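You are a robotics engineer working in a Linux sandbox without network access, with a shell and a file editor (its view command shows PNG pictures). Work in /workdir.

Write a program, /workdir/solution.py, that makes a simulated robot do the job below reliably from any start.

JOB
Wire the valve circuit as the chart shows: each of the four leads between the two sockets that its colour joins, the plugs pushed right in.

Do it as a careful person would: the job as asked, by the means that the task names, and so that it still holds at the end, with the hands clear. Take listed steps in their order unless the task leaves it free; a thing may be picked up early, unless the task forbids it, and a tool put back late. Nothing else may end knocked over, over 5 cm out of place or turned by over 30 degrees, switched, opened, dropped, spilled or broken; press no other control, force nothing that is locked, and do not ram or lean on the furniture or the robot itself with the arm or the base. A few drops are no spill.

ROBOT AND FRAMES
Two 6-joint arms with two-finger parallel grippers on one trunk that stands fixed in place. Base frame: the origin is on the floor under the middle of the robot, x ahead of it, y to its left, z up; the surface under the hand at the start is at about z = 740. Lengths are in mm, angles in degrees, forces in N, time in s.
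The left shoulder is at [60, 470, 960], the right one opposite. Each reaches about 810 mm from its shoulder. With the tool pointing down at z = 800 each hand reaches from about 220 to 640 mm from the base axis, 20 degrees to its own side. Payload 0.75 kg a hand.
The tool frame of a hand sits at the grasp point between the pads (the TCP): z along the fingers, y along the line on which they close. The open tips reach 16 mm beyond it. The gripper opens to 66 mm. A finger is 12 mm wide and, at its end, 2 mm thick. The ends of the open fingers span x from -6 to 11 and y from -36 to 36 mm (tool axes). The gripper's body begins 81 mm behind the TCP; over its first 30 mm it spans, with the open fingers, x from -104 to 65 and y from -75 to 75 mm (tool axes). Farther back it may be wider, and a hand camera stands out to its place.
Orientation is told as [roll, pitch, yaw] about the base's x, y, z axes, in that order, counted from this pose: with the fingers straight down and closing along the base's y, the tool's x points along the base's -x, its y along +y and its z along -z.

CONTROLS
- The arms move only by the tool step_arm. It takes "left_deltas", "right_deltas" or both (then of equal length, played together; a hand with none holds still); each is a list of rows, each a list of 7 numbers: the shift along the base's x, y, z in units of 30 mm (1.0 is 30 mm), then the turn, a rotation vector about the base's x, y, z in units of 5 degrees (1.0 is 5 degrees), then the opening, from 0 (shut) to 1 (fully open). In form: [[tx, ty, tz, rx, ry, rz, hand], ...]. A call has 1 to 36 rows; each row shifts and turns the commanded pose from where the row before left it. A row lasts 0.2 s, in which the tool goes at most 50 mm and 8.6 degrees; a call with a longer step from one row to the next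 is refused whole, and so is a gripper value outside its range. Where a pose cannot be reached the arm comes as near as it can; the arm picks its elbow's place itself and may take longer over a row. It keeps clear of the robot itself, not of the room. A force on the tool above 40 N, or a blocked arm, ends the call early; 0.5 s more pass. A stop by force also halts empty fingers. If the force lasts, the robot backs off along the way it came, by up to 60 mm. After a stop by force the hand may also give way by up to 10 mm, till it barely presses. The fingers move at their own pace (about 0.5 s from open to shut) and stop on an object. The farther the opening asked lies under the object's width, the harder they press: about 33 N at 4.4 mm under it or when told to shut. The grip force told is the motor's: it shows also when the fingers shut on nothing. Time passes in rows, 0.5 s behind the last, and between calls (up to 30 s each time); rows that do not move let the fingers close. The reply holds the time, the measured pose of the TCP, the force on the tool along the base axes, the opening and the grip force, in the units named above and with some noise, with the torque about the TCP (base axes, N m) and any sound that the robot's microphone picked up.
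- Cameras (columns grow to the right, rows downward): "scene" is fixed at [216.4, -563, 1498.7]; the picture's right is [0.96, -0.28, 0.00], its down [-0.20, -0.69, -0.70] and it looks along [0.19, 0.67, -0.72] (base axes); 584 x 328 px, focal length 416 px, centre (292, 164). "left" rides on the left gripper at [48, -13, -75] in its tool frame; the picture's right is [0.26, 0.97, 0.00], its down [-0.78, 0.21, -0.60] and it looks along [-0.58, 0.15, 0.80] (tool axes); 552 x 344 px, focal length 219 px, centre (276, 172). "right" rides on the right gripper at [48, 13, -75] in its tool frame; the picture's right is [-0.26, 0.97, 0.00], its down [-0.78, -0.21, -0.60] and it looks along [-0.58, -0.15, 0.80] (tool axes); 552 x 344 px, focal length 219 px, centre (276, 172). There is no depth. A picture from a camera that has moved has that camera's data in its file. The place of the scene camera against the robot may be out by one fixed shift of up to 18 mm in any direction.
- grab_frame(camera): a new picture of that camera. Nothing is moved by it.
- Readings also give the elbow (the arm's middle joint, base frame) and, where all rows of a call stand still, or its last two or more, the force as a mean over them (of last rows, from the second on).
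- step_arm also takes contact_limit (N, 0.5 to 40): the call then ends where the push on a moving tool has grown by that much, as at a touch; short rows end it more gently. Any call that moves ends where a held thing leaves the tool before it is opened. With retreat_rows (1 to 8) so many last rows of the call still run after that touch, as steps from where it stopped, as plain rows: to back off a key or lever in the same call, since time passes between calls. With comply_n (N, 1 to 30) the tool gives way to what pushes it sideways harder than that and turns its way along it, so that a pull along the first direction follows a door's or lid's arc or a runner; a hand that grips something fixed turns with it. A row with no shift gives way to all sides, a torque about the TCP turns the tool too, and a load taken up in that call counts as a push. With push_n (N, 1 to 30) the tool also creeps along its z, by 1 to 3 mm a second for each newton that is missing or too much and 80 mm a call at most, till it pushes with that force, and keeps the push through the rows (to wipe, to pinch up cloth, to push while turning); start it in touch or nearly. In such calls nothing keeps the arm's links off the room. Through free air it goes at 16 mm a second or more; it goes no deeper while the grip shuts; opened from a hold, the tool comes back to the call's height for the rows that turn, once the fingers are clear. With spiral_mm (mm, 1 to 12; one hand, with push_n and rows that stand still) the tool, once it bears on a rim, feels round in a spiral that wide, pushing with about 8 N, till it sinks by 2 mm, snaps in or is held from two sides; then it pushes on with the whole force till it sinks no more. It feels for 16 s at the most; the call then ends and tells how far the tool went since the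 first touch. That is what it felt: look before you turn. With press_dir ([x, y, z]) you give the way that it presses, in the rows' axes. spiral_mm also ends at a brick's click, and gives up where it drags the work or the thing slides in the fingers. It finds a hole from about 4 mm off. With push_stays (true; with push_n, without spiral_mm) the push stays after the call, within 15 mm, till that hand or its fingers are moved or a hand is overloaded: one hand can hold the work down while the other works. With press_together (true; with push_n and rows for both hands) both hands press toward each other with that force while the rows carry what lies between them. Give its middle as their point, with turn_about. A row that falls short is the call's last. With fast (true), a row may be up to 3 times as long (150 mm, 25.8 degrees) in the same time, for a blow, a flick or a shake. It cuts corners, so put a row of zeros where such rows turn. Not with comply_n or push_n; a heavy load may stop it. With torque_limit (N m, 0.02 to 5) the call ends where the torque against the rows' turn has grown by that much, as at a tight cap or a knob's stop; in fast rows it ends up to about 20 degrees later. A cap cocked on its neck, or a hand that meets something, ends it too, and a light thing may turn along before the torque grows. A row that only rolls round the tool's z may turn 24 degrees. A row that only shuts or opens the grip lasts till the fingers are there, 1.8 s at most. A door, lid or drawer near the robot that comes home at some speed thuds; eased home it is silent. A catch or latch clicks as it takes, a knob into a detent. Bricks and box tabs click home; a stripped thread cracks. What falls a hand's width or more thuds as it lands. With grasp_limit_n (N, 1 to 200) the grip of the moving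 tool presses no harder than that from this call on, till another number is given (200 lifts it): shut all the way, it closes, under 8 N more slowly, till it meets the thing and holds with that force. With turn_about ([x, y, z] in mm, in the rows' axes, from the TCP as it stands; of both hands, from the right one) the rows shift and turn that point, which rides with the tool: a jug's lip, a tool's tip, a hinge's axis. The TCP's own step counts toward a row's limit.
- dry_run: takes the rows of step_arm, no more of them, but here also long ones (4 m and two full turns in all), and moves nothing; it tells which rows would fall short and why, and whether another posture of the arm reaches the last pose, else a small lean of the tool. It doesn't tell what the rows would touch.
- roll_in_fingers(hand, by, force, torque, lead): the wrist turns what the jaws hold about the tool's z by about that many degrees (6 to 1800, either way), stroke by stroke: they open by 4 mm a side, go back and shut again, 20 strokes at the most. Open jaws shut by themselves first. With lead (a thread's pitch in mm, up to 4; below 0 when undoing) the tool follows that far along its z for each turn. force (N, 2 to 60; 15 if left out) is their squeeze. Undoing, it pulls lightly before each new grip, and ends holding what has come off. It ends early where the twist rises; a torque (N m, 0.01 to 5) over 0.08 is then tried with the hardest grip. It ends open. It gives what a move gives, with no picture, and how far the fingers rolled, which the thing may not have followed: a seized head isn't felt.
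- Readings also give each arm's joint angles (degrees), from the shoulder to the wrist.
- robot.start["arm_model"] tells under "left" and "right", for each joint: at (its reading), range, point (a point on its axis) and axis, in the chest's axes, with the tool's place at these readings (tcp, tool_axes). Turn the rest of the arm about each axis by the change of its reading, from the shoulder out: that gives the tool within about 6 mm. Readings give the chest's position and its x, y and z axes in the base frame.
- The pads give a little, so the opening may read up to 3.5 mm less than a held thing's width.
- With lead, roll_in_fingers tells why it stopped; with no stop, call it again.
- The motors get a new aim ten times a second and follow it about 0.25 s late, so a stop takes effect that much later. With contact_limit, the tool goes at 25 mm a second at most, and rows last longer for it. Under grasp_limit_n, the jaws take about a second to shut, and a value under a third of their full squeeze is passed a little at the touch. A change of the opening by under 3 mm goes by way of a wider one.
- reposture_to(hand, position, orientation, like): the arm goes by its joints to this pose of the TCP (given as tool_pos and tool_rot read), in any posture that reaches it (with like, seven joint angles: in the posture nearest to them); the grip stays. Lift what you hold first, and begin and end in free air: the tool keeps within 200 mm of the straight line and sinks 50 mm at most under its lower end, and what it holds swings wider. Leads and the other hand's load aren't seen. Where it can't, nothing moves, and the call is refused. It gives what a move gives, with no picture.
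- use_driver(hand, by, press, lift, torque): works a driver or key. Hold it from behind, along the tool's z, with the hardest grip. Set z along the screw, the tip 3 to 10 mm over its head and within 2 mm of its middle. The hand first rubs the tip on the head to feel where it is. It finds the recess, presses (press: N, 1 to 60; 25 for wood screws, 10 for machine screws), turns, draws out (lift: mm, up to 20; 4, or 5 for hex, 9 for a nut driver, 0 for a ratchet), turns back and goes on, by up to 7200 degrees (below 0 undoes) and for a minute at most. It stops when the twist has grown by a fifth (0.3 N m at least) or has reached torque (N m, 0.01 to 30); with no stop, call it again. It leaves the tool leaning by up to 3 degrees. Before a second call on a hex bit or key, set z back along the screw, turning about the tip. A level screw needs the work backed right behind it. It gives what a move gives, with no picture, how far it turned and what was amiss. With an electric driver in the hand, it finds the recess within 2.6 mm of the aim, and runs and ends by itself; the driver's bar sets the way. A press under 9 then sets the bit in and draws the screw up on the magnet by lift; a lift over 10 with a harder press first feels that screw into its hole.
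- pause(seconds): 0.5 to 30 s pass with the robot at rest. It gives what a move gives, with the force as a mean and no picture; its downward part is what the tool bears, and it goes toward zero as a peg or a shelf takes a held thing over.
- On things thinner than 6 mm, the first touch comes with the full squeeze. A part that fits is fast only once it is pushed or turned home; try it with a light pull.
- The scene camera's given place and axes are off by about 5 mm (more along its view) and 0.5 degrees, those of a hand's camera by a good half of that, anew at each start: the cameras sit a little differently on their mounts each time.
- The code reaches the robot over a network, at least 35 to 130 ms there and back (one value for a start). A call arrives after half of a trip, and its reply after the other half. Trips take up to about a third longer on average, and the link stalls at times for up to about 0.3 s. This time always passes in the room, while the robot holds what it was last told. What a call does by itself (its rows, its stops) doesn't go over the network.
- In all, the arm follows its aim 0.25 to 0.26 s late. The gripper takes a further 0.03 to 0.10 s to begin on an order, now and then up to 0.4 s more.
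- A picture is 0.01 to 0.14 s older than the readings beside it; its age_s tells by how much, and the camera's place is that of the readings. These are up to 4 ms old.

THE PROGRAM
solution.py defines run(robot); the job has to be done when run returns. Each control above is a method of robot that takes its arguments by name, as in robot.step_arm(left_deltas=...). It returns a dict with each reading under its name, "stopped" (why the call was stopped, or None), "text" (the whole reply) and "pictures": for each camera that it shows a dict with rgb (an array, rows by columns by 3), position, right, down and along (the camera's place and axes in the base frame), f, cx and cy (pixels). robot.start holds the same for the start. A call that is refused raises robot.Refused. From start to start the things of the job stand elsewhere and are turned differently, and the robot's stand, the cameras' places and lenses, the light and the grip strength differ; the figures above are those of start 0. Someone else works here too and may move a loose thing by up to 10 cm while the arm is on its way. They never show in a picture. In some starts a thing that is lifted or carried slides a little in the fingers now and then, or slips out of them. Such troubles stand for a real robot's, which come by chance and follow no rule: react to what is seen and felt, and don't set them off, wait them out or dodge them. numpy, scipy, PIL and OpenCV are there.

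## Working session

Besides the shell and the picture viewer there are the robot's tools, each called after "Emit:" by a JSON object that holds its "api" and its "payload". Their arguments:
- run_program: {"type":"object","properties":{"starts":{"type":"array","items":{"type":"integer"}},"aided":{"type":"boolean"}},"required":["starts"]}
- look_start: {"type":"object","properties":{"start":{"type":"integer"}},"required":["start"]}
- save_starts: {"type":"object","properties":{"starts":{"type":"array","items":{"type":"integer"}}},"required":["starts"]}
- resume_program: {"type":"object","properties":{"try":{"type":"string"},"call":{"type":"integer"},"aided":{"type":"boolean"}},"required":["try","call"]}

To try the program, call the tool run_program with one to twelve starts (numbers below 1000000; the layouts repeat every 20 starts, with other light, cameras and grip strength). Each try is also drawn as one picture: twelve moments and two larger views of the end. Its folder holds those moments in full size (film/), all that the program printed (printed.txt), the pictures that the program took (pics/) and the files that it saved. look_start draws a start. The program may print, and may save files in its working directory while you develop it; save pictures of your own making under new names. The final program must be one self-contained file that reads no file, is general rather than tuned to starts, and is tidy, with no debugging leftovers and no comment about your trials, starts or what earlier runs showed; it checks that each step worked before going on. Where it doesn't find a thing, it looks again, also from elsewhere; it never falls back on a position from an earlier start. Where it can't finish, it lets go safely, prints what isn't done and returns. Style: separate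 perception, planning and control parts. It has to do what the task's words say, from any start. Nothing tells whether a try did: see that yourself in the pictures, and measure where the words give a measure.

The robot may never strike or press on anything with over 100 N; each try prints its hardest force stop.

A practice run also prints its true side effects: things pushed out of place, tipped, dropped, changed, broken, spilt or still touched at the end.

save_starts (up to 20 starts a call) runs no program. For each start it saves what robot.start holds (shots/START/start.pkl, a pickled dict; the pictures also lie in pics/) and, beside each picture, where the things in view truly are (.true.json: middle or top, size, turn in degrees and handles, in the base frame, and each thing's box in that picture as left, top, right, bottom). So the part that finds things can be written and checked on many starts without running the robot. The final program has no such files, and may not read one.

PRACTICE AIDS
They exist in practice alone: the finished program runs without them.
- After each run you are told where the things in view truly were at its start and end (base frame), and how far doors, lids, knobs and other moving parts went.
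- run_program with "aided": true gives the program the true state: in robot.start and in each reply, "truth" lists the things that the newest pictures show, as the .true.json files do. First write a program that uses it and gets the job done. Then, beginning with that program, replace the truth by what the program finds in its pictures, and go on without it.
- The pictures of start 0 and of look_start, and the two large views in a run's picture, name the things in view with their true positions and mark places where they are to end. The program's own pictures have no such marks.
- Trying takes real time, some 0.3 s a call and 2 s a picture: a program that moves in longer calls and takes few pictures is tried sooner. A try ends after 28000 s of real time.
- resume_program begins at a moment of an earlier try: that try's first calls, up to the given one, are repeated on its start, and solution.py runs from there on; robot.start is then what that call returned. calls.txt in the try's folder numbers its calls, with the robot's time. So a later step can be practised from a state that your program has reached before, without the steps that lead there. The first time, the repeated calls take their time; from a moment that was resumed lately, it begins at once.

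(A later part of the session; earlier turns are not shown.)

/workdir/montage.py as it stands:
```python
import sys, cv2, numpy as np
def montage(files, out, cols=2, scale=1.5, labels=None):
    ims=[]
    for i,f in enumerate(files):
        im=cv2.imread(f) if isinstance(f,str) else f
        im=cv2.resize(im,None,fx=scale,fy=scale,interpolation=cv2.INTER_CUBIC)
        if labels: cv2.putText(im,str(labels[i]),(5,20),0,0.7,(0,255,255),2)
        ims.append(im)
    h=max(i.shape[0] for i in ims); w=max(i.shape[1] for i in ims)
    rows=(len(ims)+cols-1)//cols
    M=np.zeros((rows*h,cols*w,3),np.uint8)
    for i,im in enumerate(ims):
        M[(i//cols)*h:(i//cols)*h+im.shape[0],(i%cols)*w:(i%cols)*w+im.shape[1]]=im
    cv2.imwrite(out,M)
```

View /workdir/view/sc0.png

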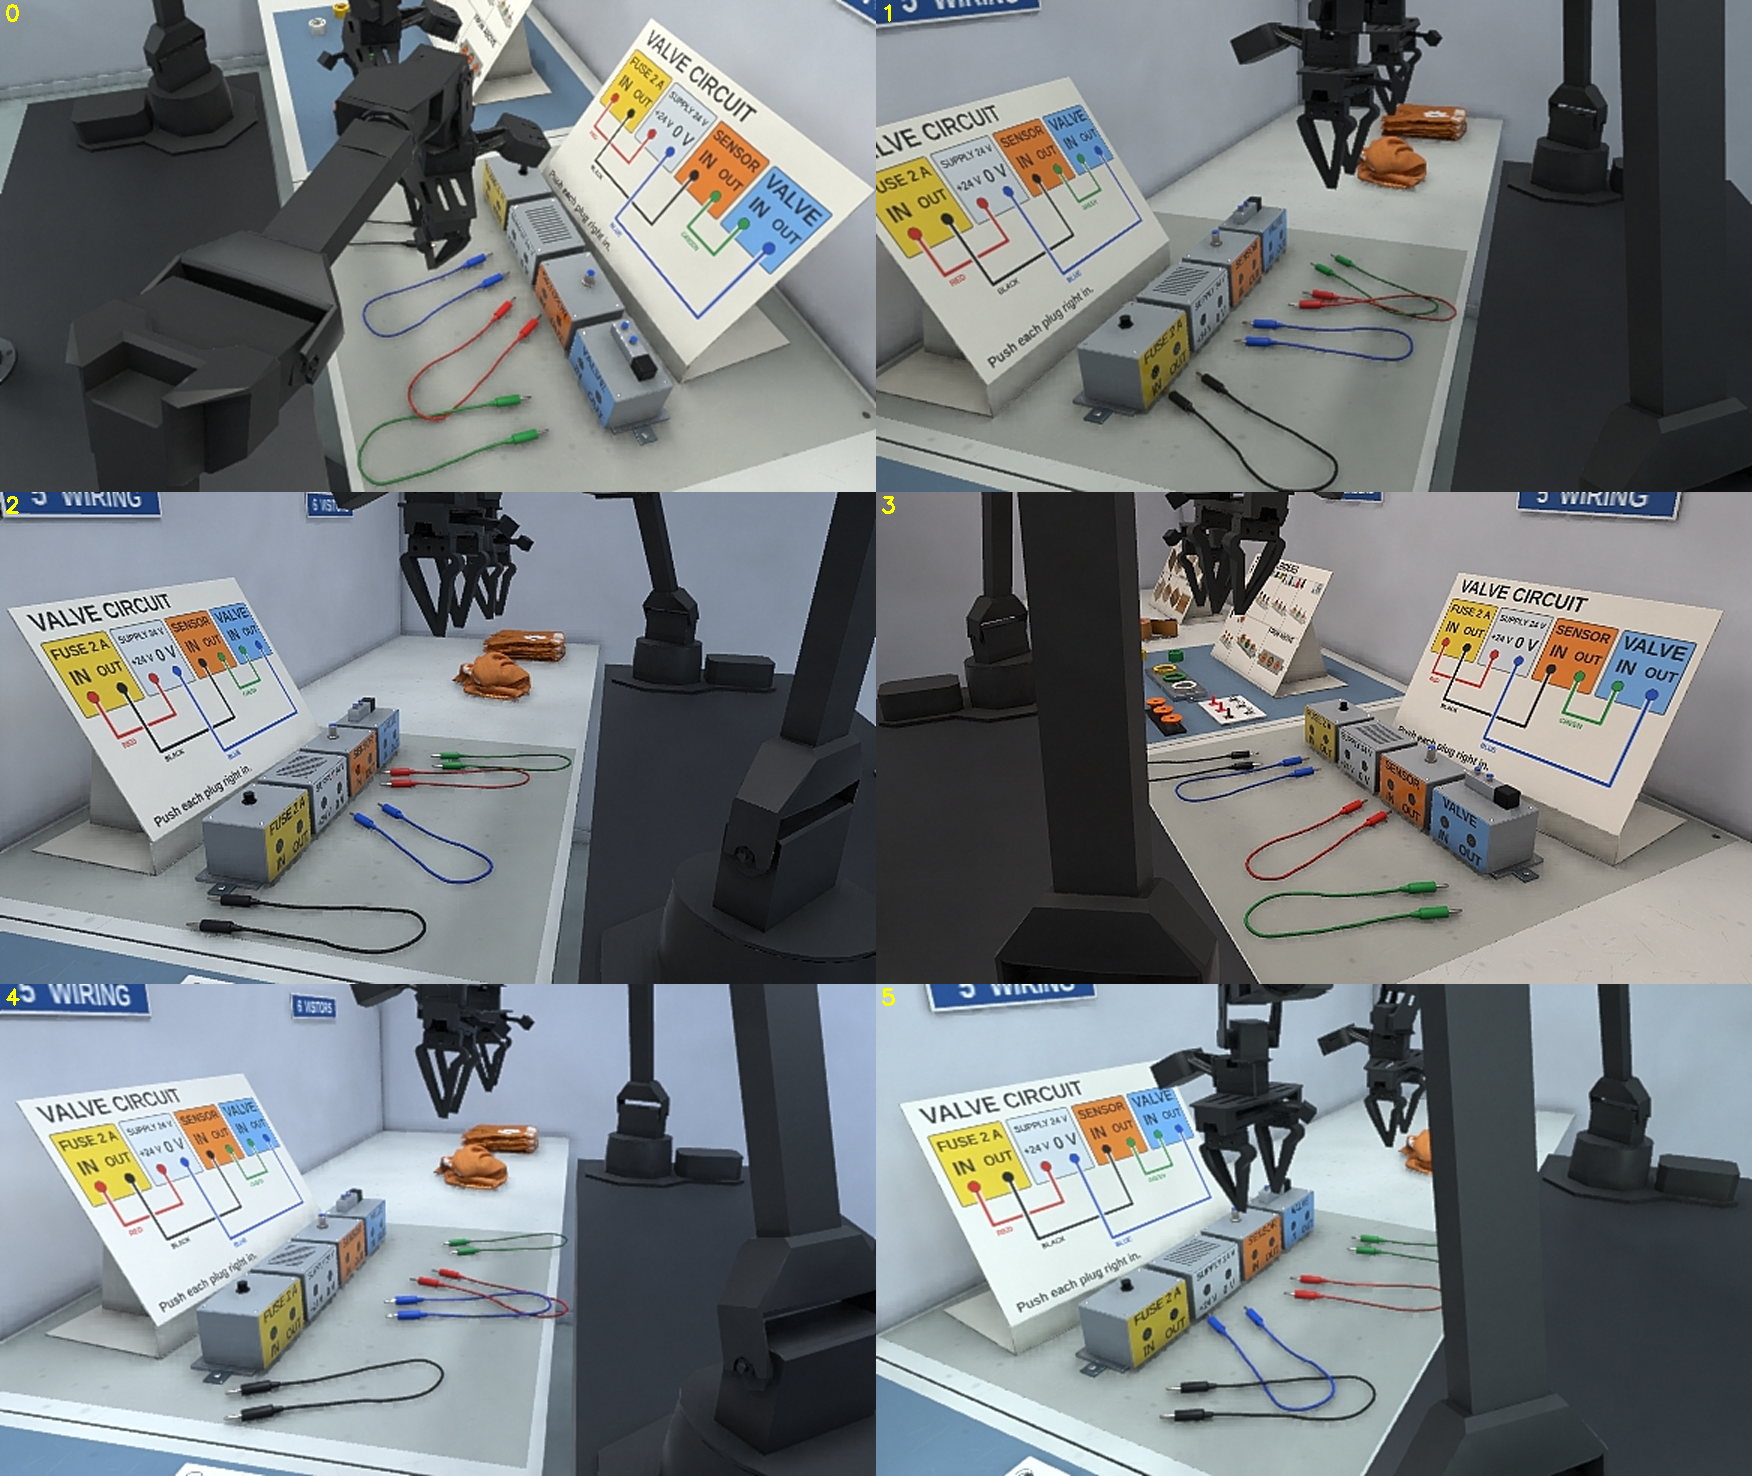

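View /workdir/view/sc1.png

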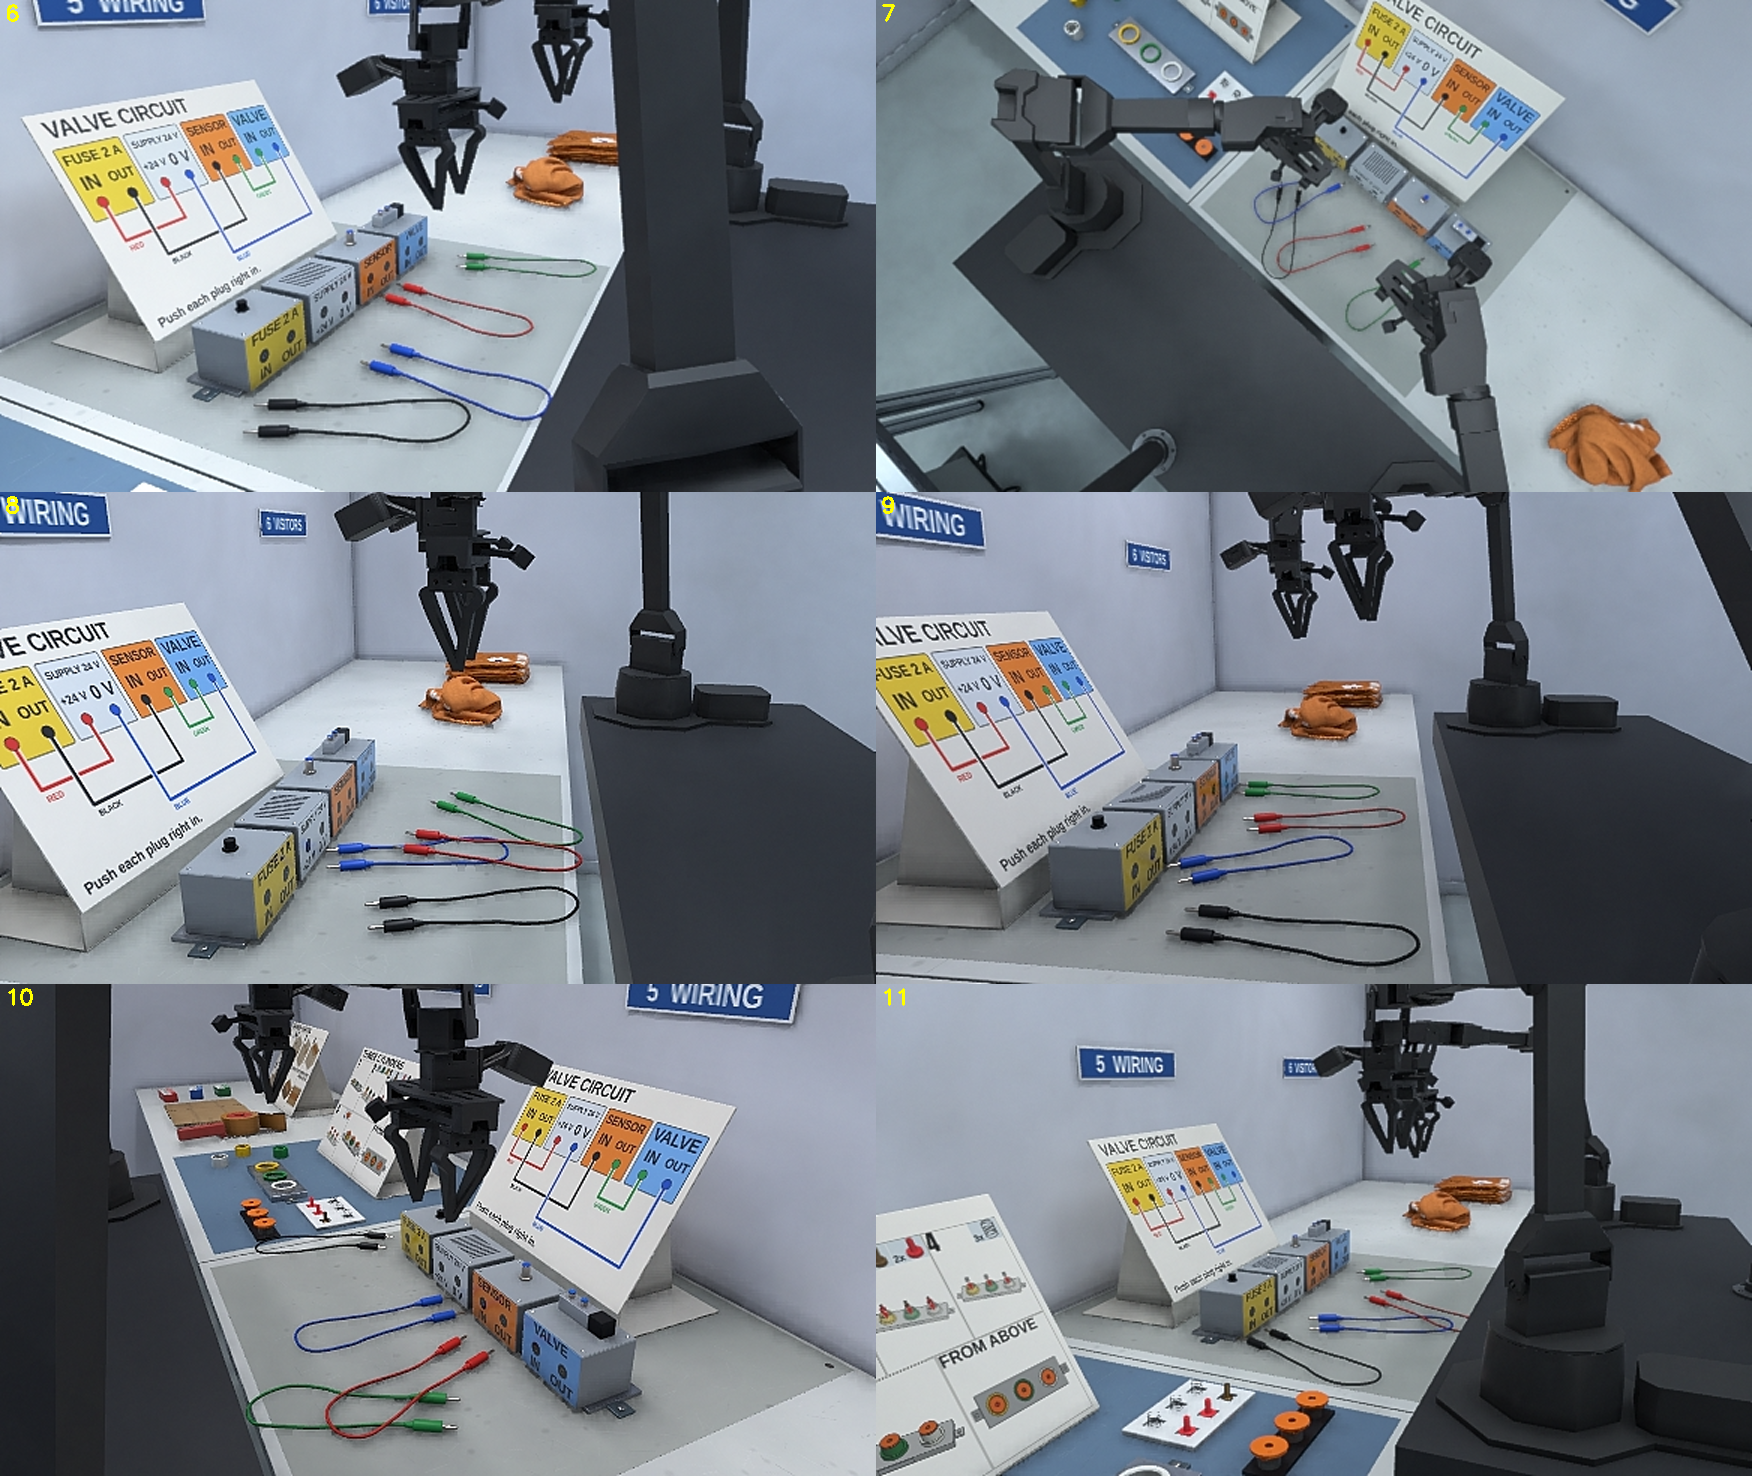

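View /workdir/view/sc2.png

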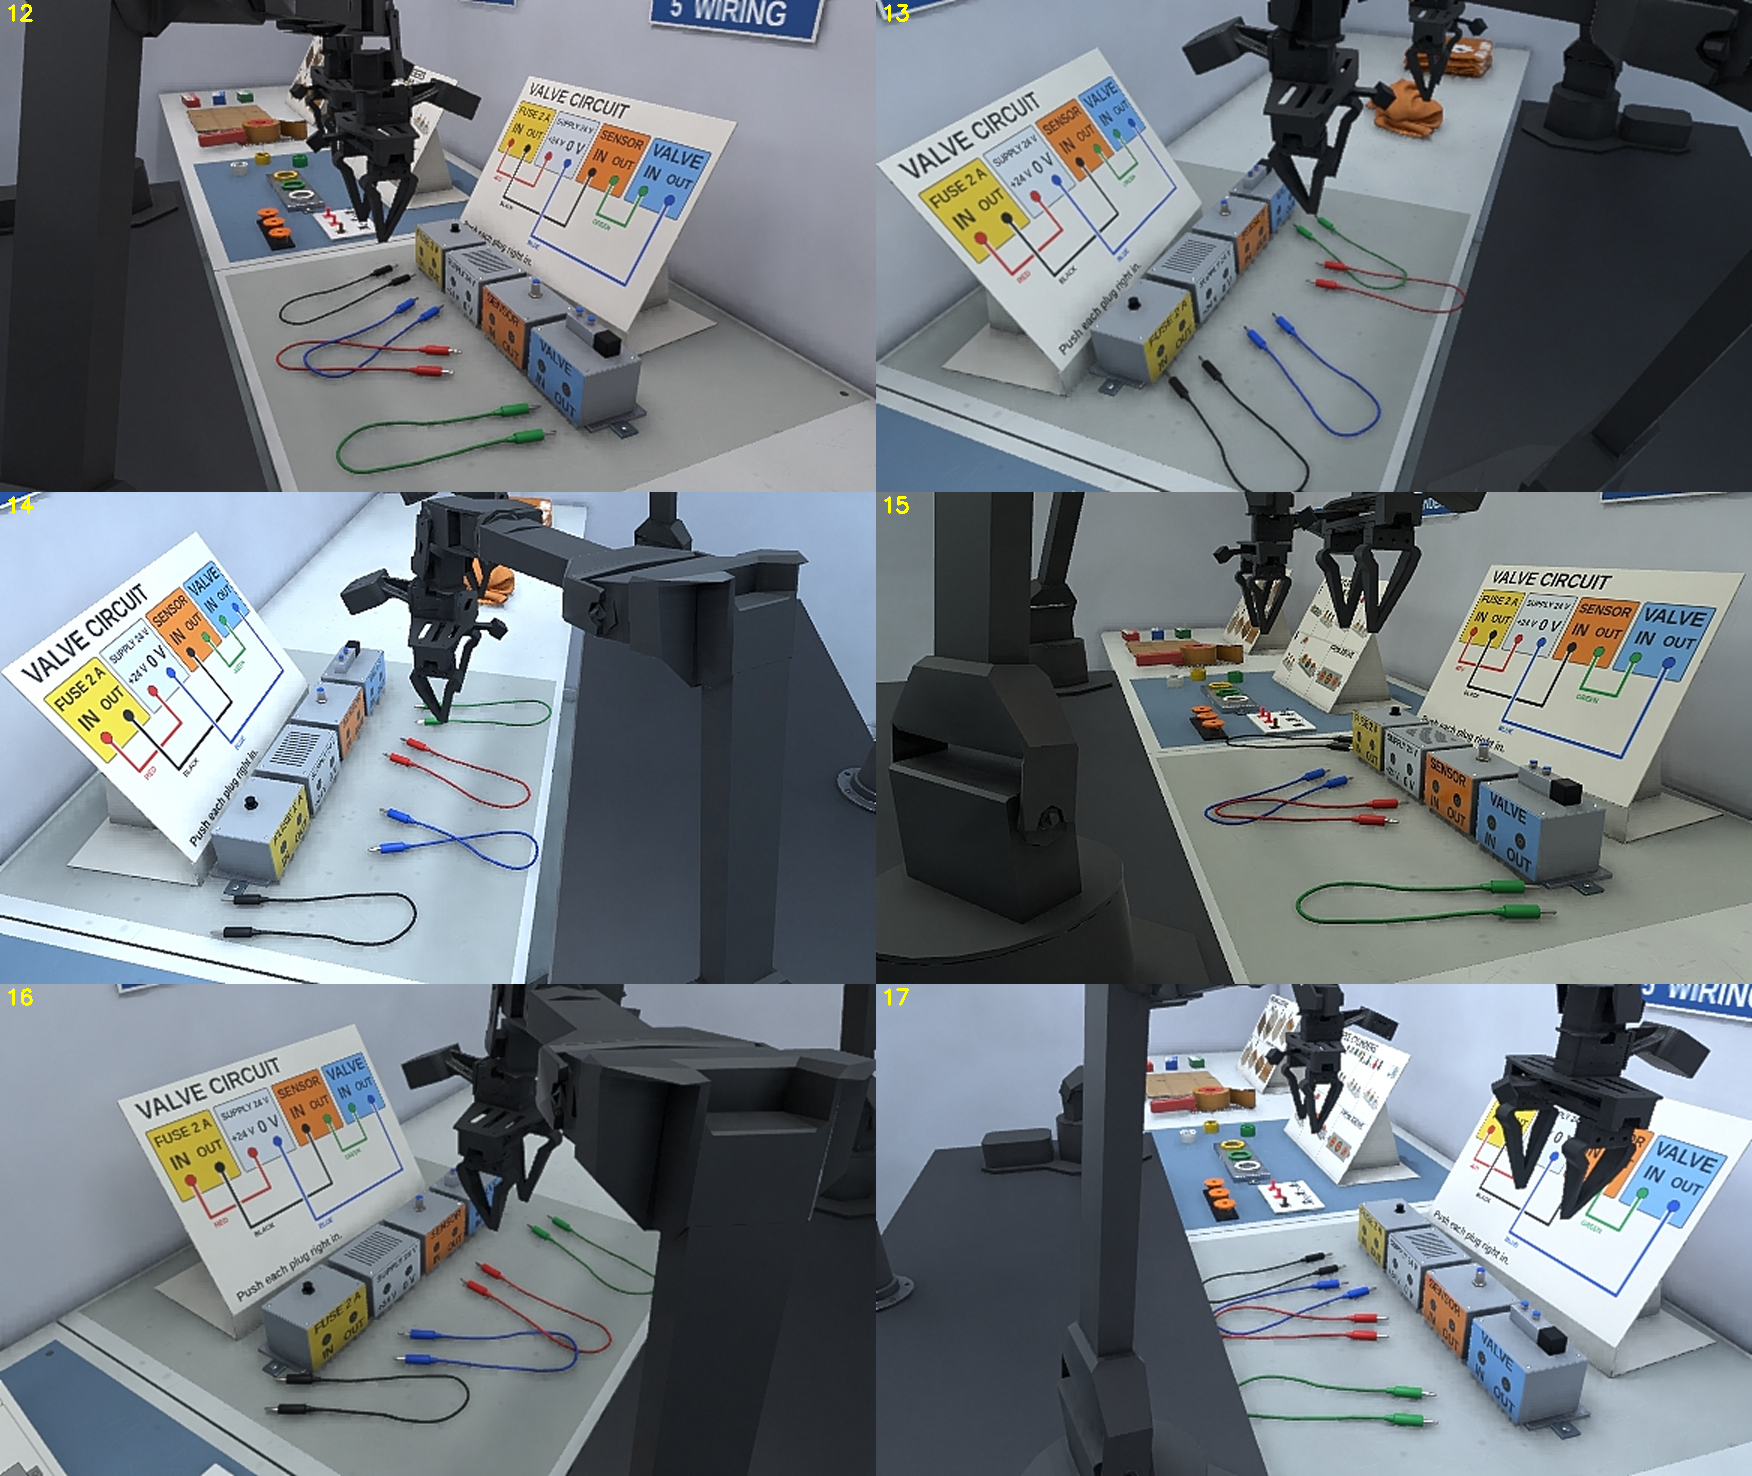

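```bash
cd /workdir; python3 -c "
import pickle,json
for s in range(20):
    d=pickle.load(open(f'shots/{s}/start.pkl','rb'))
    t=json.load(open(f'shots/{s}/pics/000_scene.true.json'))['things']
    print(s,d['left_tool_pos'],d['left_tool_rot'],d['right_tool_pos'],d['right_tool_rot'],d['chest position'],d['pictures']['scene']['position'],[d['pictures'][c]['f'] for c in ('scene','left','right')], d['arm_model']['left']['point'][1])
    print('   ',' '.join(f\"{x['name'][:3]}({x['centre'][0]:.0f},{x['centre'][1]:.0f},{x['centre'][2]:.0f},{x['yaw']+90:.0f})\" for x in t if 'plug' in x['name']), set(x['name'] for x in t if 'plug' not in x['name'] and 'lead' not in x['name']))
"
python3 -c "
from montage import *
r=range(0,6)
montage([f'shots/{s}/pics/000_{c}.png' for s in r for c in ('left','right')],f'view/h0.png',3,1.1,[s for s in r for c in 'lr'])
"
```

```text
0 [322.4, 146.0, 1014.9] [1.0, 0.8, -0.2] [339.2, -95.7, 1005.6] [-1.0, 0.7, 0.4] [-0.1, -0.1, 959.9] [ 216.4 -563.  1498.7] [415.5, 219.1, 219.1] [60.0, 470.0, 0.0]
    red(471,-23,746,34) red(495,-64,746,33) bla(398,186,746,-22) bla(380,142,746,-22) gre(425,-170,747,-5) gre(428,-223,746,0) blu(464,82,746,14) blu(476,36,746,14) {'end cap', 'cap stand', 'small piston'}
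1 [327.9, 131.8, 1025.8] [1.0, 0.8, -0.2] [326.4, -135.6, 1040.4] [-0.9, 0.7, 0.2] [0.1, 0.1, 960.0] [ 171.6  760.  1229.8] [433.8, 219.1, 219.1] [60.0, 470.0, 0.0]
    red(424,-49,746,198) red(415,-84,746,181) bla(499,213,746,-27) bla(477,170,746,-27) gre(438,-171,746,-30) gre(416,-214,746,-32) blu(460,69,746,12) blu(468,24,746,10) {'end cap', 'cap stand', 'small piston'}
2 [327.5, 260.0, 1052.6] [0.7, 0.8, -0.2] [347.3, -59.7, 1020.5] [-1.1, 0.8, 0.5] [-0.1, 0.0, 959.9] [ 171.8  875.7 1150.9] [434.9, 219.1, 219.1] [60.0, 470.0, 0.0]
    red(474,-26,746,19) red(490,-71,746,19) bla(540,381,746,8) bla(547,333,746,8) gre(416,-122,746,18) gre(431,-168,746,18) blu(483,110,746,-35) blu(456,70,746,-35) {'end cap', 'cap stand', 'small piston'}
3 [327.6, 132.3, 1042.5] [1.0, 0.8, -0.3] [262.4, -122.4, 1090.8] [-1.1, 0.6, 0.2] [-0.0, -0.1, 960.1] [  34.2 -719.7 1208.8] [427.3, 219.1, 219.1] [60.0, 470.0, 0.0]
    red(476,-15,746,16) red(488,-61,746,16) bla(402,241,746,-15) bla(389,195,746,-15) gre(446,-228,746,-21) gre(429,-272,746,-21) blu(469,173,746,-3) blu(467,125,746,-3) {'end cap', 'small piston'}
4 [331.9, 121.2, 1046.0] [1.0, 0.9, -0.3] [321.2, -147.2, 1049.8] [-0.8, 0.8, 0.3] [-0.0, -0.1, 960.1] [ 198.   796.3 1140.5] [404.3, 219.1, 219.1] [60.0, 470.0, 0.0]
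    red(400,-45,747,-12) red(376,-85,746,-18) bla(496,321,746,30) bla(520,279,746,30) gre(366,-188,746,29) gre(389,-230,746,29) blu(401,72,746,18) blu(417,27,746,20) {'end cap', 'wiring chart', 'small piston'}
5 [377.2, 179.6, 984.5] [0.8, 0.9, -0.1] [332.1, -118.8, 984.5] [-0.8, 0.7, 0.2] [-0.0, 0.0, 959.9] [  47.   713.  1222.5] [419.1, 219.1, 219.1] [60.0, 470.0, 0.0]
    red(427,-10,746,18) red(441,-56,746,18) bla(417,282,746,31) bla(441,240,747,31) gre(405,-190,746,15) gre(417,-236,746,15) blu(497,114,746,-28) blu(461,73,746,-32) {'end cap', 'large piston', 'small piston'}
6 [332.5, 118.9, 983.9] [1.0, 0.7, -0.3] [270.5, -102.4, 1072.7] [-0.8, 0.6, 0.3] [0.0, -0.1, 960.0] [  66.2  727.4 1181.7] [422.4, 219.1, 219.1] [60.0, 470.0, 0.0]
    red(491,-47,746,-7) red(485,-95,746,-7) bla(459,290,746,26) bla(480,247,746,26) gre(429,-218,746,19) gre(445,-264,746,19) blu(415,132,746,-3) blu(413,84,746,-3) {'end cap', 'wiring chart', 'cap stand'}
7 [384.5, 163.3, 984.2] [0.8, 0.8, -0.2] [316.8, -156.7, 1041.6] [-1.0, 0.7, 0.2] [0.0, 0.0, 960.2] [ 198.3  -57.1 1722.1] [269.9, 219.1, 219.1] [60.0, 470.0, 0.0]
    red(440,6,746,-32) red(415,-34,746,-32) bla(376,214,746,34) bla(402,174,746,34) gre(465,-151,746,-14) gre(454,-198,746,-14) blu(497,164,746,-21) blu(480,120,746,-21) {'end cap', 'wiring chart', 'coil spring', 'small piston'}
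8 [327.4, 135.3, 1040.8] [1.0, 0.8, -0.2] [363.7, -204.4, 1049.8] [-0.8, 0.9, 0.3] [-0.2, 0.1, 959.9] [ 250.7  749.  1142.4] [450.6, 219.1, 219.1] [60.0, 470.0, 0.0]
    red(409,-40,746,-5) red(403,-87,747,-5) bla(394,142,746,19) bla(409,96,746,19) gre(391,-195,746,-30) gre(367,-236,746,-30) blu(480,18,746,20) blu(496,-27,746,20) {'end cap', 'cap stand', 'small piston'}
9 [286.5, 33.8, 1057.3] [1.1, 0.7, -0.3] [412.3, -297.7, 1016.9] [-0.6, 1.0, 0.2] [0.1, -0.0, 959.9] [ 257.4  714.  1063.8] [429.6, 219.1, 219.1] [60.0, 470.0, 0.0]
    red(429,-120,746,20) red(445,-165,746,20) bla(441,177,746,-3) bla(438,129,746,-3) gre(488,-287,746,6) gre(493,-335,746,6) blu(473,47,746,35) blu(500,8,746,35) {'end cap', 'wiring chart'}
10 [307.0, 176.8, 1059.3] [1.0, 0.8, -0.2] [375.8, -181.9, 1011.6] [-0.6, 0.9, 0.3] [-0.0, 0.3, 960.0] [ 125.9 -687.7 1220.1] [420.0, 219.1, 219.1] [60.0, 470.0, 0.0]
    red(462,-62,746,18) red(477,-108,746,18) bla(511,316,746,-38) bla(482,278,746,-38) gre(393,-151,746,-32) gre(368,-192,746,-33) blu(494,54,746,-5) blu(490,6,746,-5) {'end cap', 'cap stand'}
11 [309.7, 171.9, 1055.4] [0.9, 0.8, -0.2] [338.8, -95.4, 1022.6] [-1.0, 0.9, 0.4] [-0.1, 0.0, 960.0] [  30.2 1120.1 1153.7] [450.6, 219.1, 219.1] [60.0, 470.0, 0.0]
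    red(389,-8,747,-22) red(371,-52,746,-24) bla(499,255,746,-20) bla(483,210,746,-20) gre(432,-140,746,32) gre(457,-181,746,32) blu(420,156,746,25) blu(440,113,746,25) {'end cap', 'coil spring', 'small piston'}
12 [374.1, 185.0, 984.1] [0.8, 1.0, -0.2] [335.6, -107.8, 984.5] [-0.9, 0.7, 0.2] [-0.0, 0.3, 959.8] [ 138.7 -723.8 1239. ] [437.7, 219.1, 219.1] [60.0, 470.0, 0.0]
    red(449,-34,747,-28) red(419,-73,746,-30) bla(466,235,746,18) bla(481,189,746,18) gre(479,-186,746,-11) gre(470,-233,746,-11) blu(455,105,746,31) blu(479,67,746,27) {'end cap', 'large piston', 'small piston'}
13 [316.7, 315.5, 1062.9] [0.5, 0.9, -0.1] [284.1, -47.6, 1046.4] [-1.1, 0.7, 0.3] [0.0, -0.0, 959.9] [ 128.1  784.8 1343.8] [413.8, 219.1, 219.1] [60.0, 470.0, 0.0]
    red(394,67,746,4) red(398,18,747,4) bla(495,332,746,-31) bla(470,291,746,-31) gre(479,-60,746,-31) gre(455,-101,746,-33) blu(441,216,746,-32) blu(415,175,746,-32) {'end cap', 'cap stand', 'small parts tray'}
14 [331.9, 120.4, 983.9] [1.0, 0.8, -0.2] [333.5, -113.4, 1032.6] [-0.9, 0.7, 0.3] [-0.2, 0.1, 960.0] [ 209.5  726.8 1398.5] [425.5, 219.1, 219.1] [60.0, 470.0, 0.0]
    red(443,-32,746,-15) red(427,-76,746,-20) bla(542,325,746,13) bla(553,278,746,13) gre(414,-144,746,17) gre(428,-190,746,17) blu(402,155,747,203) blu(410,92,746,166) {'end cap', 'wiring chart', 'small piston'}
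15 [344.2, 77.0, 983.1] [1.0, 0.8, -0.3] [359.3, -212.9, 1014.7] [-0.8, 0.9, 0.3] [-0.0, -0.1, 960.0] [ 110.4 -813.9 1082.9] [450.6, 219.1, 219.1] [60.0, 470.0, 0.0]
    red(479,-44,746,-12) red(440,-90,746,-28) bla(548,259,746,-37) bla(519,220,746,-37) gre(497,-291,746,-20) gre(481,-336,746,-20) blu(430,101,746,24) blu(449,59,746,21) {'end cap', 'coil spring', 'small piston'}
16 [317.5, 156.7, 1022.7] [1.0, 0.8, -0.2] [333.1, -114.6, 1031.0] [-0.9, 0.6, 0.3] [0.1, -0.0, 959.8] [  73.3  654.5 1348. ] [438.5, 219.1, 219.1] [60.0, 470.0, 0.0]
    red(446,-21,746,-9) red(450,-69,746,-12) bla(508,302,746,34) bla(534,262,746,34) gre(435,-210,746,-20) gre(418,-256,746,-20) blu(433,152,746,30) blu(455,110,746,30) {'end cap', 'cap stand', 'small piston'}
17 [352.1, 25.4, 1010.9] [1.1, 0.8, -0.3] [446.4, -366.4, 1038.9] [-0.4, 1.1, 0.0] [-0.1, -0.1, 959.9] [  88.7 -822.6 1263. ] [443.1, 219.1, 219.1] [60.0, 470.0, 0.0]
    red(400,-92,746,-17) red(383,-132,746,-22) bla(389,105,746,8) bla(396,58,746,8) gre(388,-257,746,-25) gre(368,-301,746,-25) blu(381,13,746,-5) blu(415,-23,746,9) {'end cap', 'wiring chart', 'coil spring', 'small piston'}
18 [371.5, 190.8, 1017.4] [0.8, 0.9, -0.3] [274.6, -90.1, 1057.1] [-1.0, 0.4, 0.2] [-0.1, 0.2, 960.0] [ 230.8  822.8 1100.1] [450.6, 219.1, 219.1] [60.0, 470.0, 0.0]
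    red(452,-28,746,21) red(465,-72,746,17) bla(471,235,746,21) bla(488,191,746,21) gre(473,-196,746,-19) gre(458,-242,746,-19) blu(417,112,746,22) blu(435,67,746,22) {'end cap', 'large piston', 'small piston'}
19 [351.4, 35.5, 1005.6] [1.0, 0.8, -0.3] [348.9, -311.2, 1099.5] [-0.5, 1.0, 0.1] [-0.1, -0.1, 960.0] [  18.9 -751.6 1179.8] [450.6, 219.1, 219.1] [60.0, 470.0, 0.0]
    red(437,-150,746,-12) red(426,-197,746,-13) bla(449,194,746,-27) bla(427,151,746,-27) gre(466,-283,746,-18) gre(451,-328,746,-18) blu(493,76,746,-7) blu(487,28,746,-7) {'end cap', 'cap stand', 'small piston'}
```

View /workdir/view/h0.png

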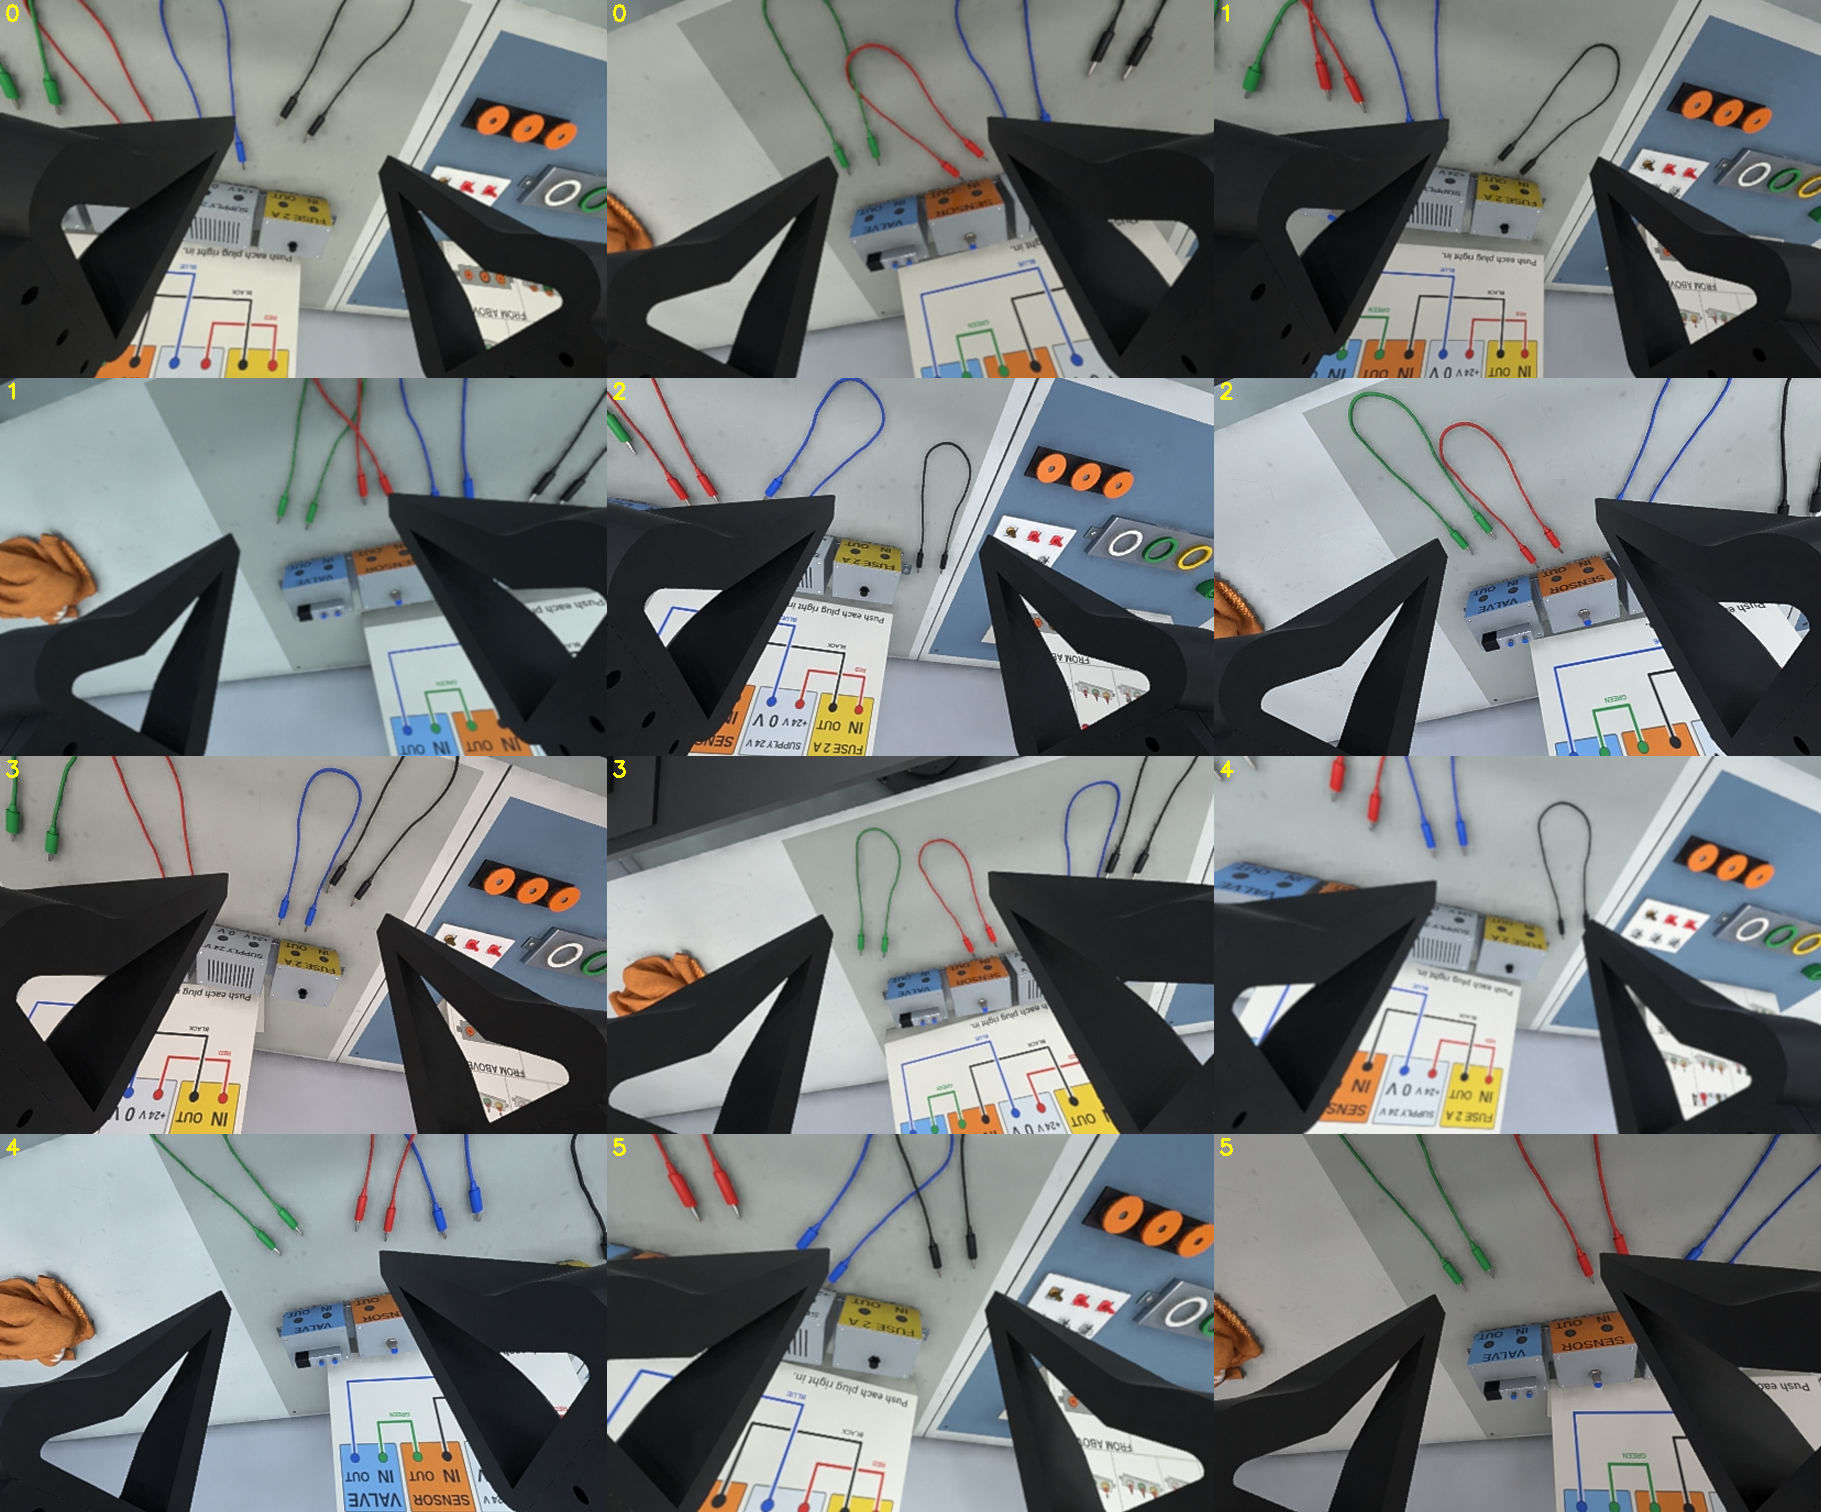

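Emit:
{"api": "look_start", "payload": {"start": 4}}

```text
time_s: 0.0
left_tool_pos: [331.9, 121.2, 1046.0]
left_tool_rot: [1.0, 0.9, -0.3]
left_wrist_force: [0.0, 0.6, -0.3]
left_torque: [-0.03, 0.03, 0.01]
left_opening: 66.1
left_grip_force: 0.0
left_joint angles: [52.0, 17.5, 0.0, 69.1, 0.1, 94.7, 51.7]
left_elbow: [151.5, 353.4, 1226.8]
right_tool_pos: [321.2, -147.2, 1049.8]
right_tool_rot: [-0.8, 0.8, 0.3]
right_wrist_force: [0.2, -0.6, -0.1]
right_torque: [0.0, 0.01, 0.05]
right_opening: 66.1
right_grip_force: 0.0
right_joint angles: [51.0, 11.7, 0.0, 76.8, 0.1, 92.6, 50.6]
right_elbow: [135.3, -377.8, 1244.1]
chest position: [-0.0, -0.1, 960.1]
chest axes: [[1.0, 0.0, 0.0], [0.0, 1.0, 0.0], [0.0, 0.0, 1.0]]
pictures: runs/002_start4/pics/000_scene.png, runs/002_start4/pics/000_right.png, runs/002_start4/pics/000_left.png
```

```bash
cd /workdir; python3 -c "
import json
for s in range(20):
    for c in ('scene','left','right'):
        t=json.load(open(f'shots/{s}/pics/000_{c}.true.json'))['things']
        for x in t:
            if 'chart' in x['name'] and c=='scene': print(s,x)
"; python3 -c "
from montage import *
import cv2
a=cv2.imread('shots/15/pics/000_scene.png')[120:300,260:500]
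b=cv2.imread('shots/6/pics/000_scene.png')[130:310,110:350]
montage([a,b],'view/z.png',2,4)
"
```

```text
4 {'name': 'wiring chart', 'centre': [734.0, 19.0, 893.0], 'size': [420.0, 193.0, 305.0], 'yaw': -96.0, 'tilt': 0, 'foot_top_z': [740.0, 1045.0], 'box': [10, 60, 215, 251]}
6 {'name': 'wiring chart', 'centre': [759.0, 43.0, 893.0], 'size': [420.0, 193.0, 305.0], 'yaw': -88.0, 'tilt': 0, 'foot_top_z': [740.0, 1045.0], 'box': [14, 53, 225, 249]}
7 {'name': 'wiring chart', 'centre': [730.0, 78.0, 893.0], 'size': [420.0, 193.0, 305.0], 'yaw': -86.0, 'tilt': 0, 'foot_top_z': [740.0, 1045.0], 'box': [304, 0, 460, 138]}
9 {'name': 'wiring chart', 'centre': [735.0, -27.0, 893.0], 'size': [420.0, 193.0, 305.0], 'yaw': -89.0, 'tilt': 0, 'foot_top_z': [740.0, 1045.0], 'box': [0, 80, 183, 292]}
14 {'name': 'wiring chart', 'centre': [723.0, 63.0, 893.0], 'size': [420.0, 193.0, 305.0], 'yaw': -87.0, 'tilt': 0, 'foot_top_z': [740.0, 1045.0], 'box': [0, 27, 206, 263]}
17 {'name': 'wiring chart', 'centre': [706.0, -80.0, 893.0], 'size': [420.0, 193.0, 305.0], 'yaw': -84.0, 'tilt': 0, 'foot_top_z': [740.0, 1045.0], 'box': [366, 61, 584, 263]}
```

View /workdir/view/z.png

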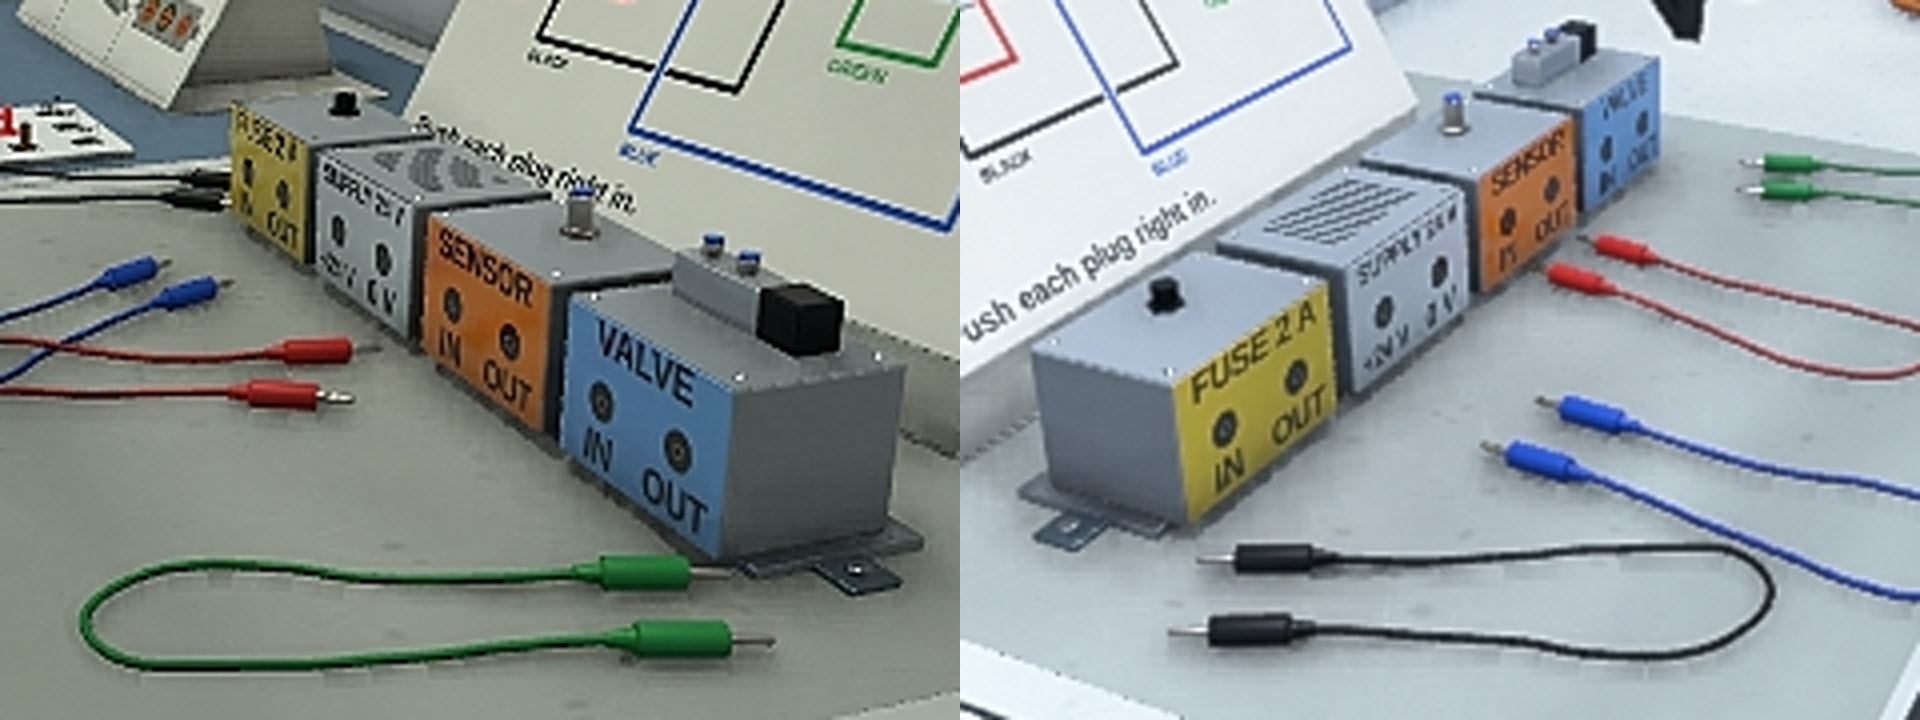

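View /workdir/runs/002_start4/pics/000_scene.png

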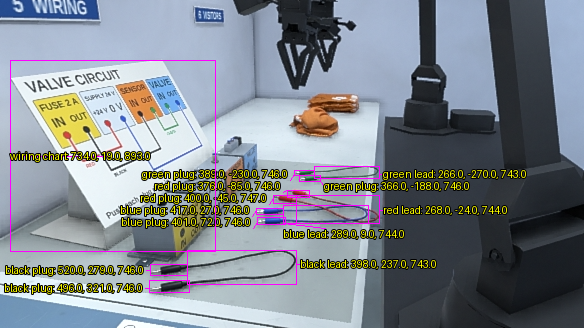

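```bash
cd /workdir; cat > solution.py <<'E'
import numpy as np, time, pickle
from scipy.spatial.transform import Rotation as Rot
R0=np.diag([-1.,1,-1])
def rmat(rpy): return Rot.from_euler('xyz',rpy,degrees=True).as_matrix()@R0
def run(robot):
    st=robot.start
    print([k for k in st], dir(robot))
    log=[]
    def go(side,p,rpy,op=1.0,extra=2):
        nonlocal st
        p0=np.array(st[side+'_tool_pos']); r0=rmat(st[side+'_tool_rot'])
        dp=np.array(p)-p0; dr=Rot.from_matrix(rmat(rpy)@r0.T).as_rotvec(degrees=True)
        n=int(max(1,np.ceil(np.linalg.norm(dp)/30),np.ceil(np.linalg.norm(dr)/6)))
        rows=[list(dp/n/30)+list(dr/n/5)+[op]]*n+[[0]*6+[op]]*extra
        t=time.time()
        st=robot.step_arm(**{side+'_deltas':rows})
        print(side,p,rpy,'->',st[side+'_tool_pos'],st[side+'_tool_rot'],st[side+'_wrist_force'],st['stopped'],list(st.get('pictures',{})),round(time.time()-t,2),st['time_s'])
        log.append(dict(st))
        return st
    go('right',[330,-300,1000],[0,0,0])
    print(st['text'])
    go('left',[380,100,900],[0,0,0])
    go('left',[380,100,900],[0,0,0])
    go('left',[440,100,850],[0,-20,0])
    go('left',[440,100,810],[0,-30,0])
    go('left',[480,60,800],[0,-30,0],0.2)
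    go('left',[480,60,800],[0,0,0],0.2)
    go('left',[480,60,800],[0,-45,0],0.2)
    go('left',[400,0,830],[0,-45,0],0.2)
    t=time.time()
    g=robot.grab_frame(camera='left'); print(list(g), time.time()-t, g['text'])
    print(robot.dry_run(left_deltas=[[0,-10,0,0,0,0,1]]))
    pickle.dump(log,open('log.pkl','wb'))
E
```

```text
(no output)
```

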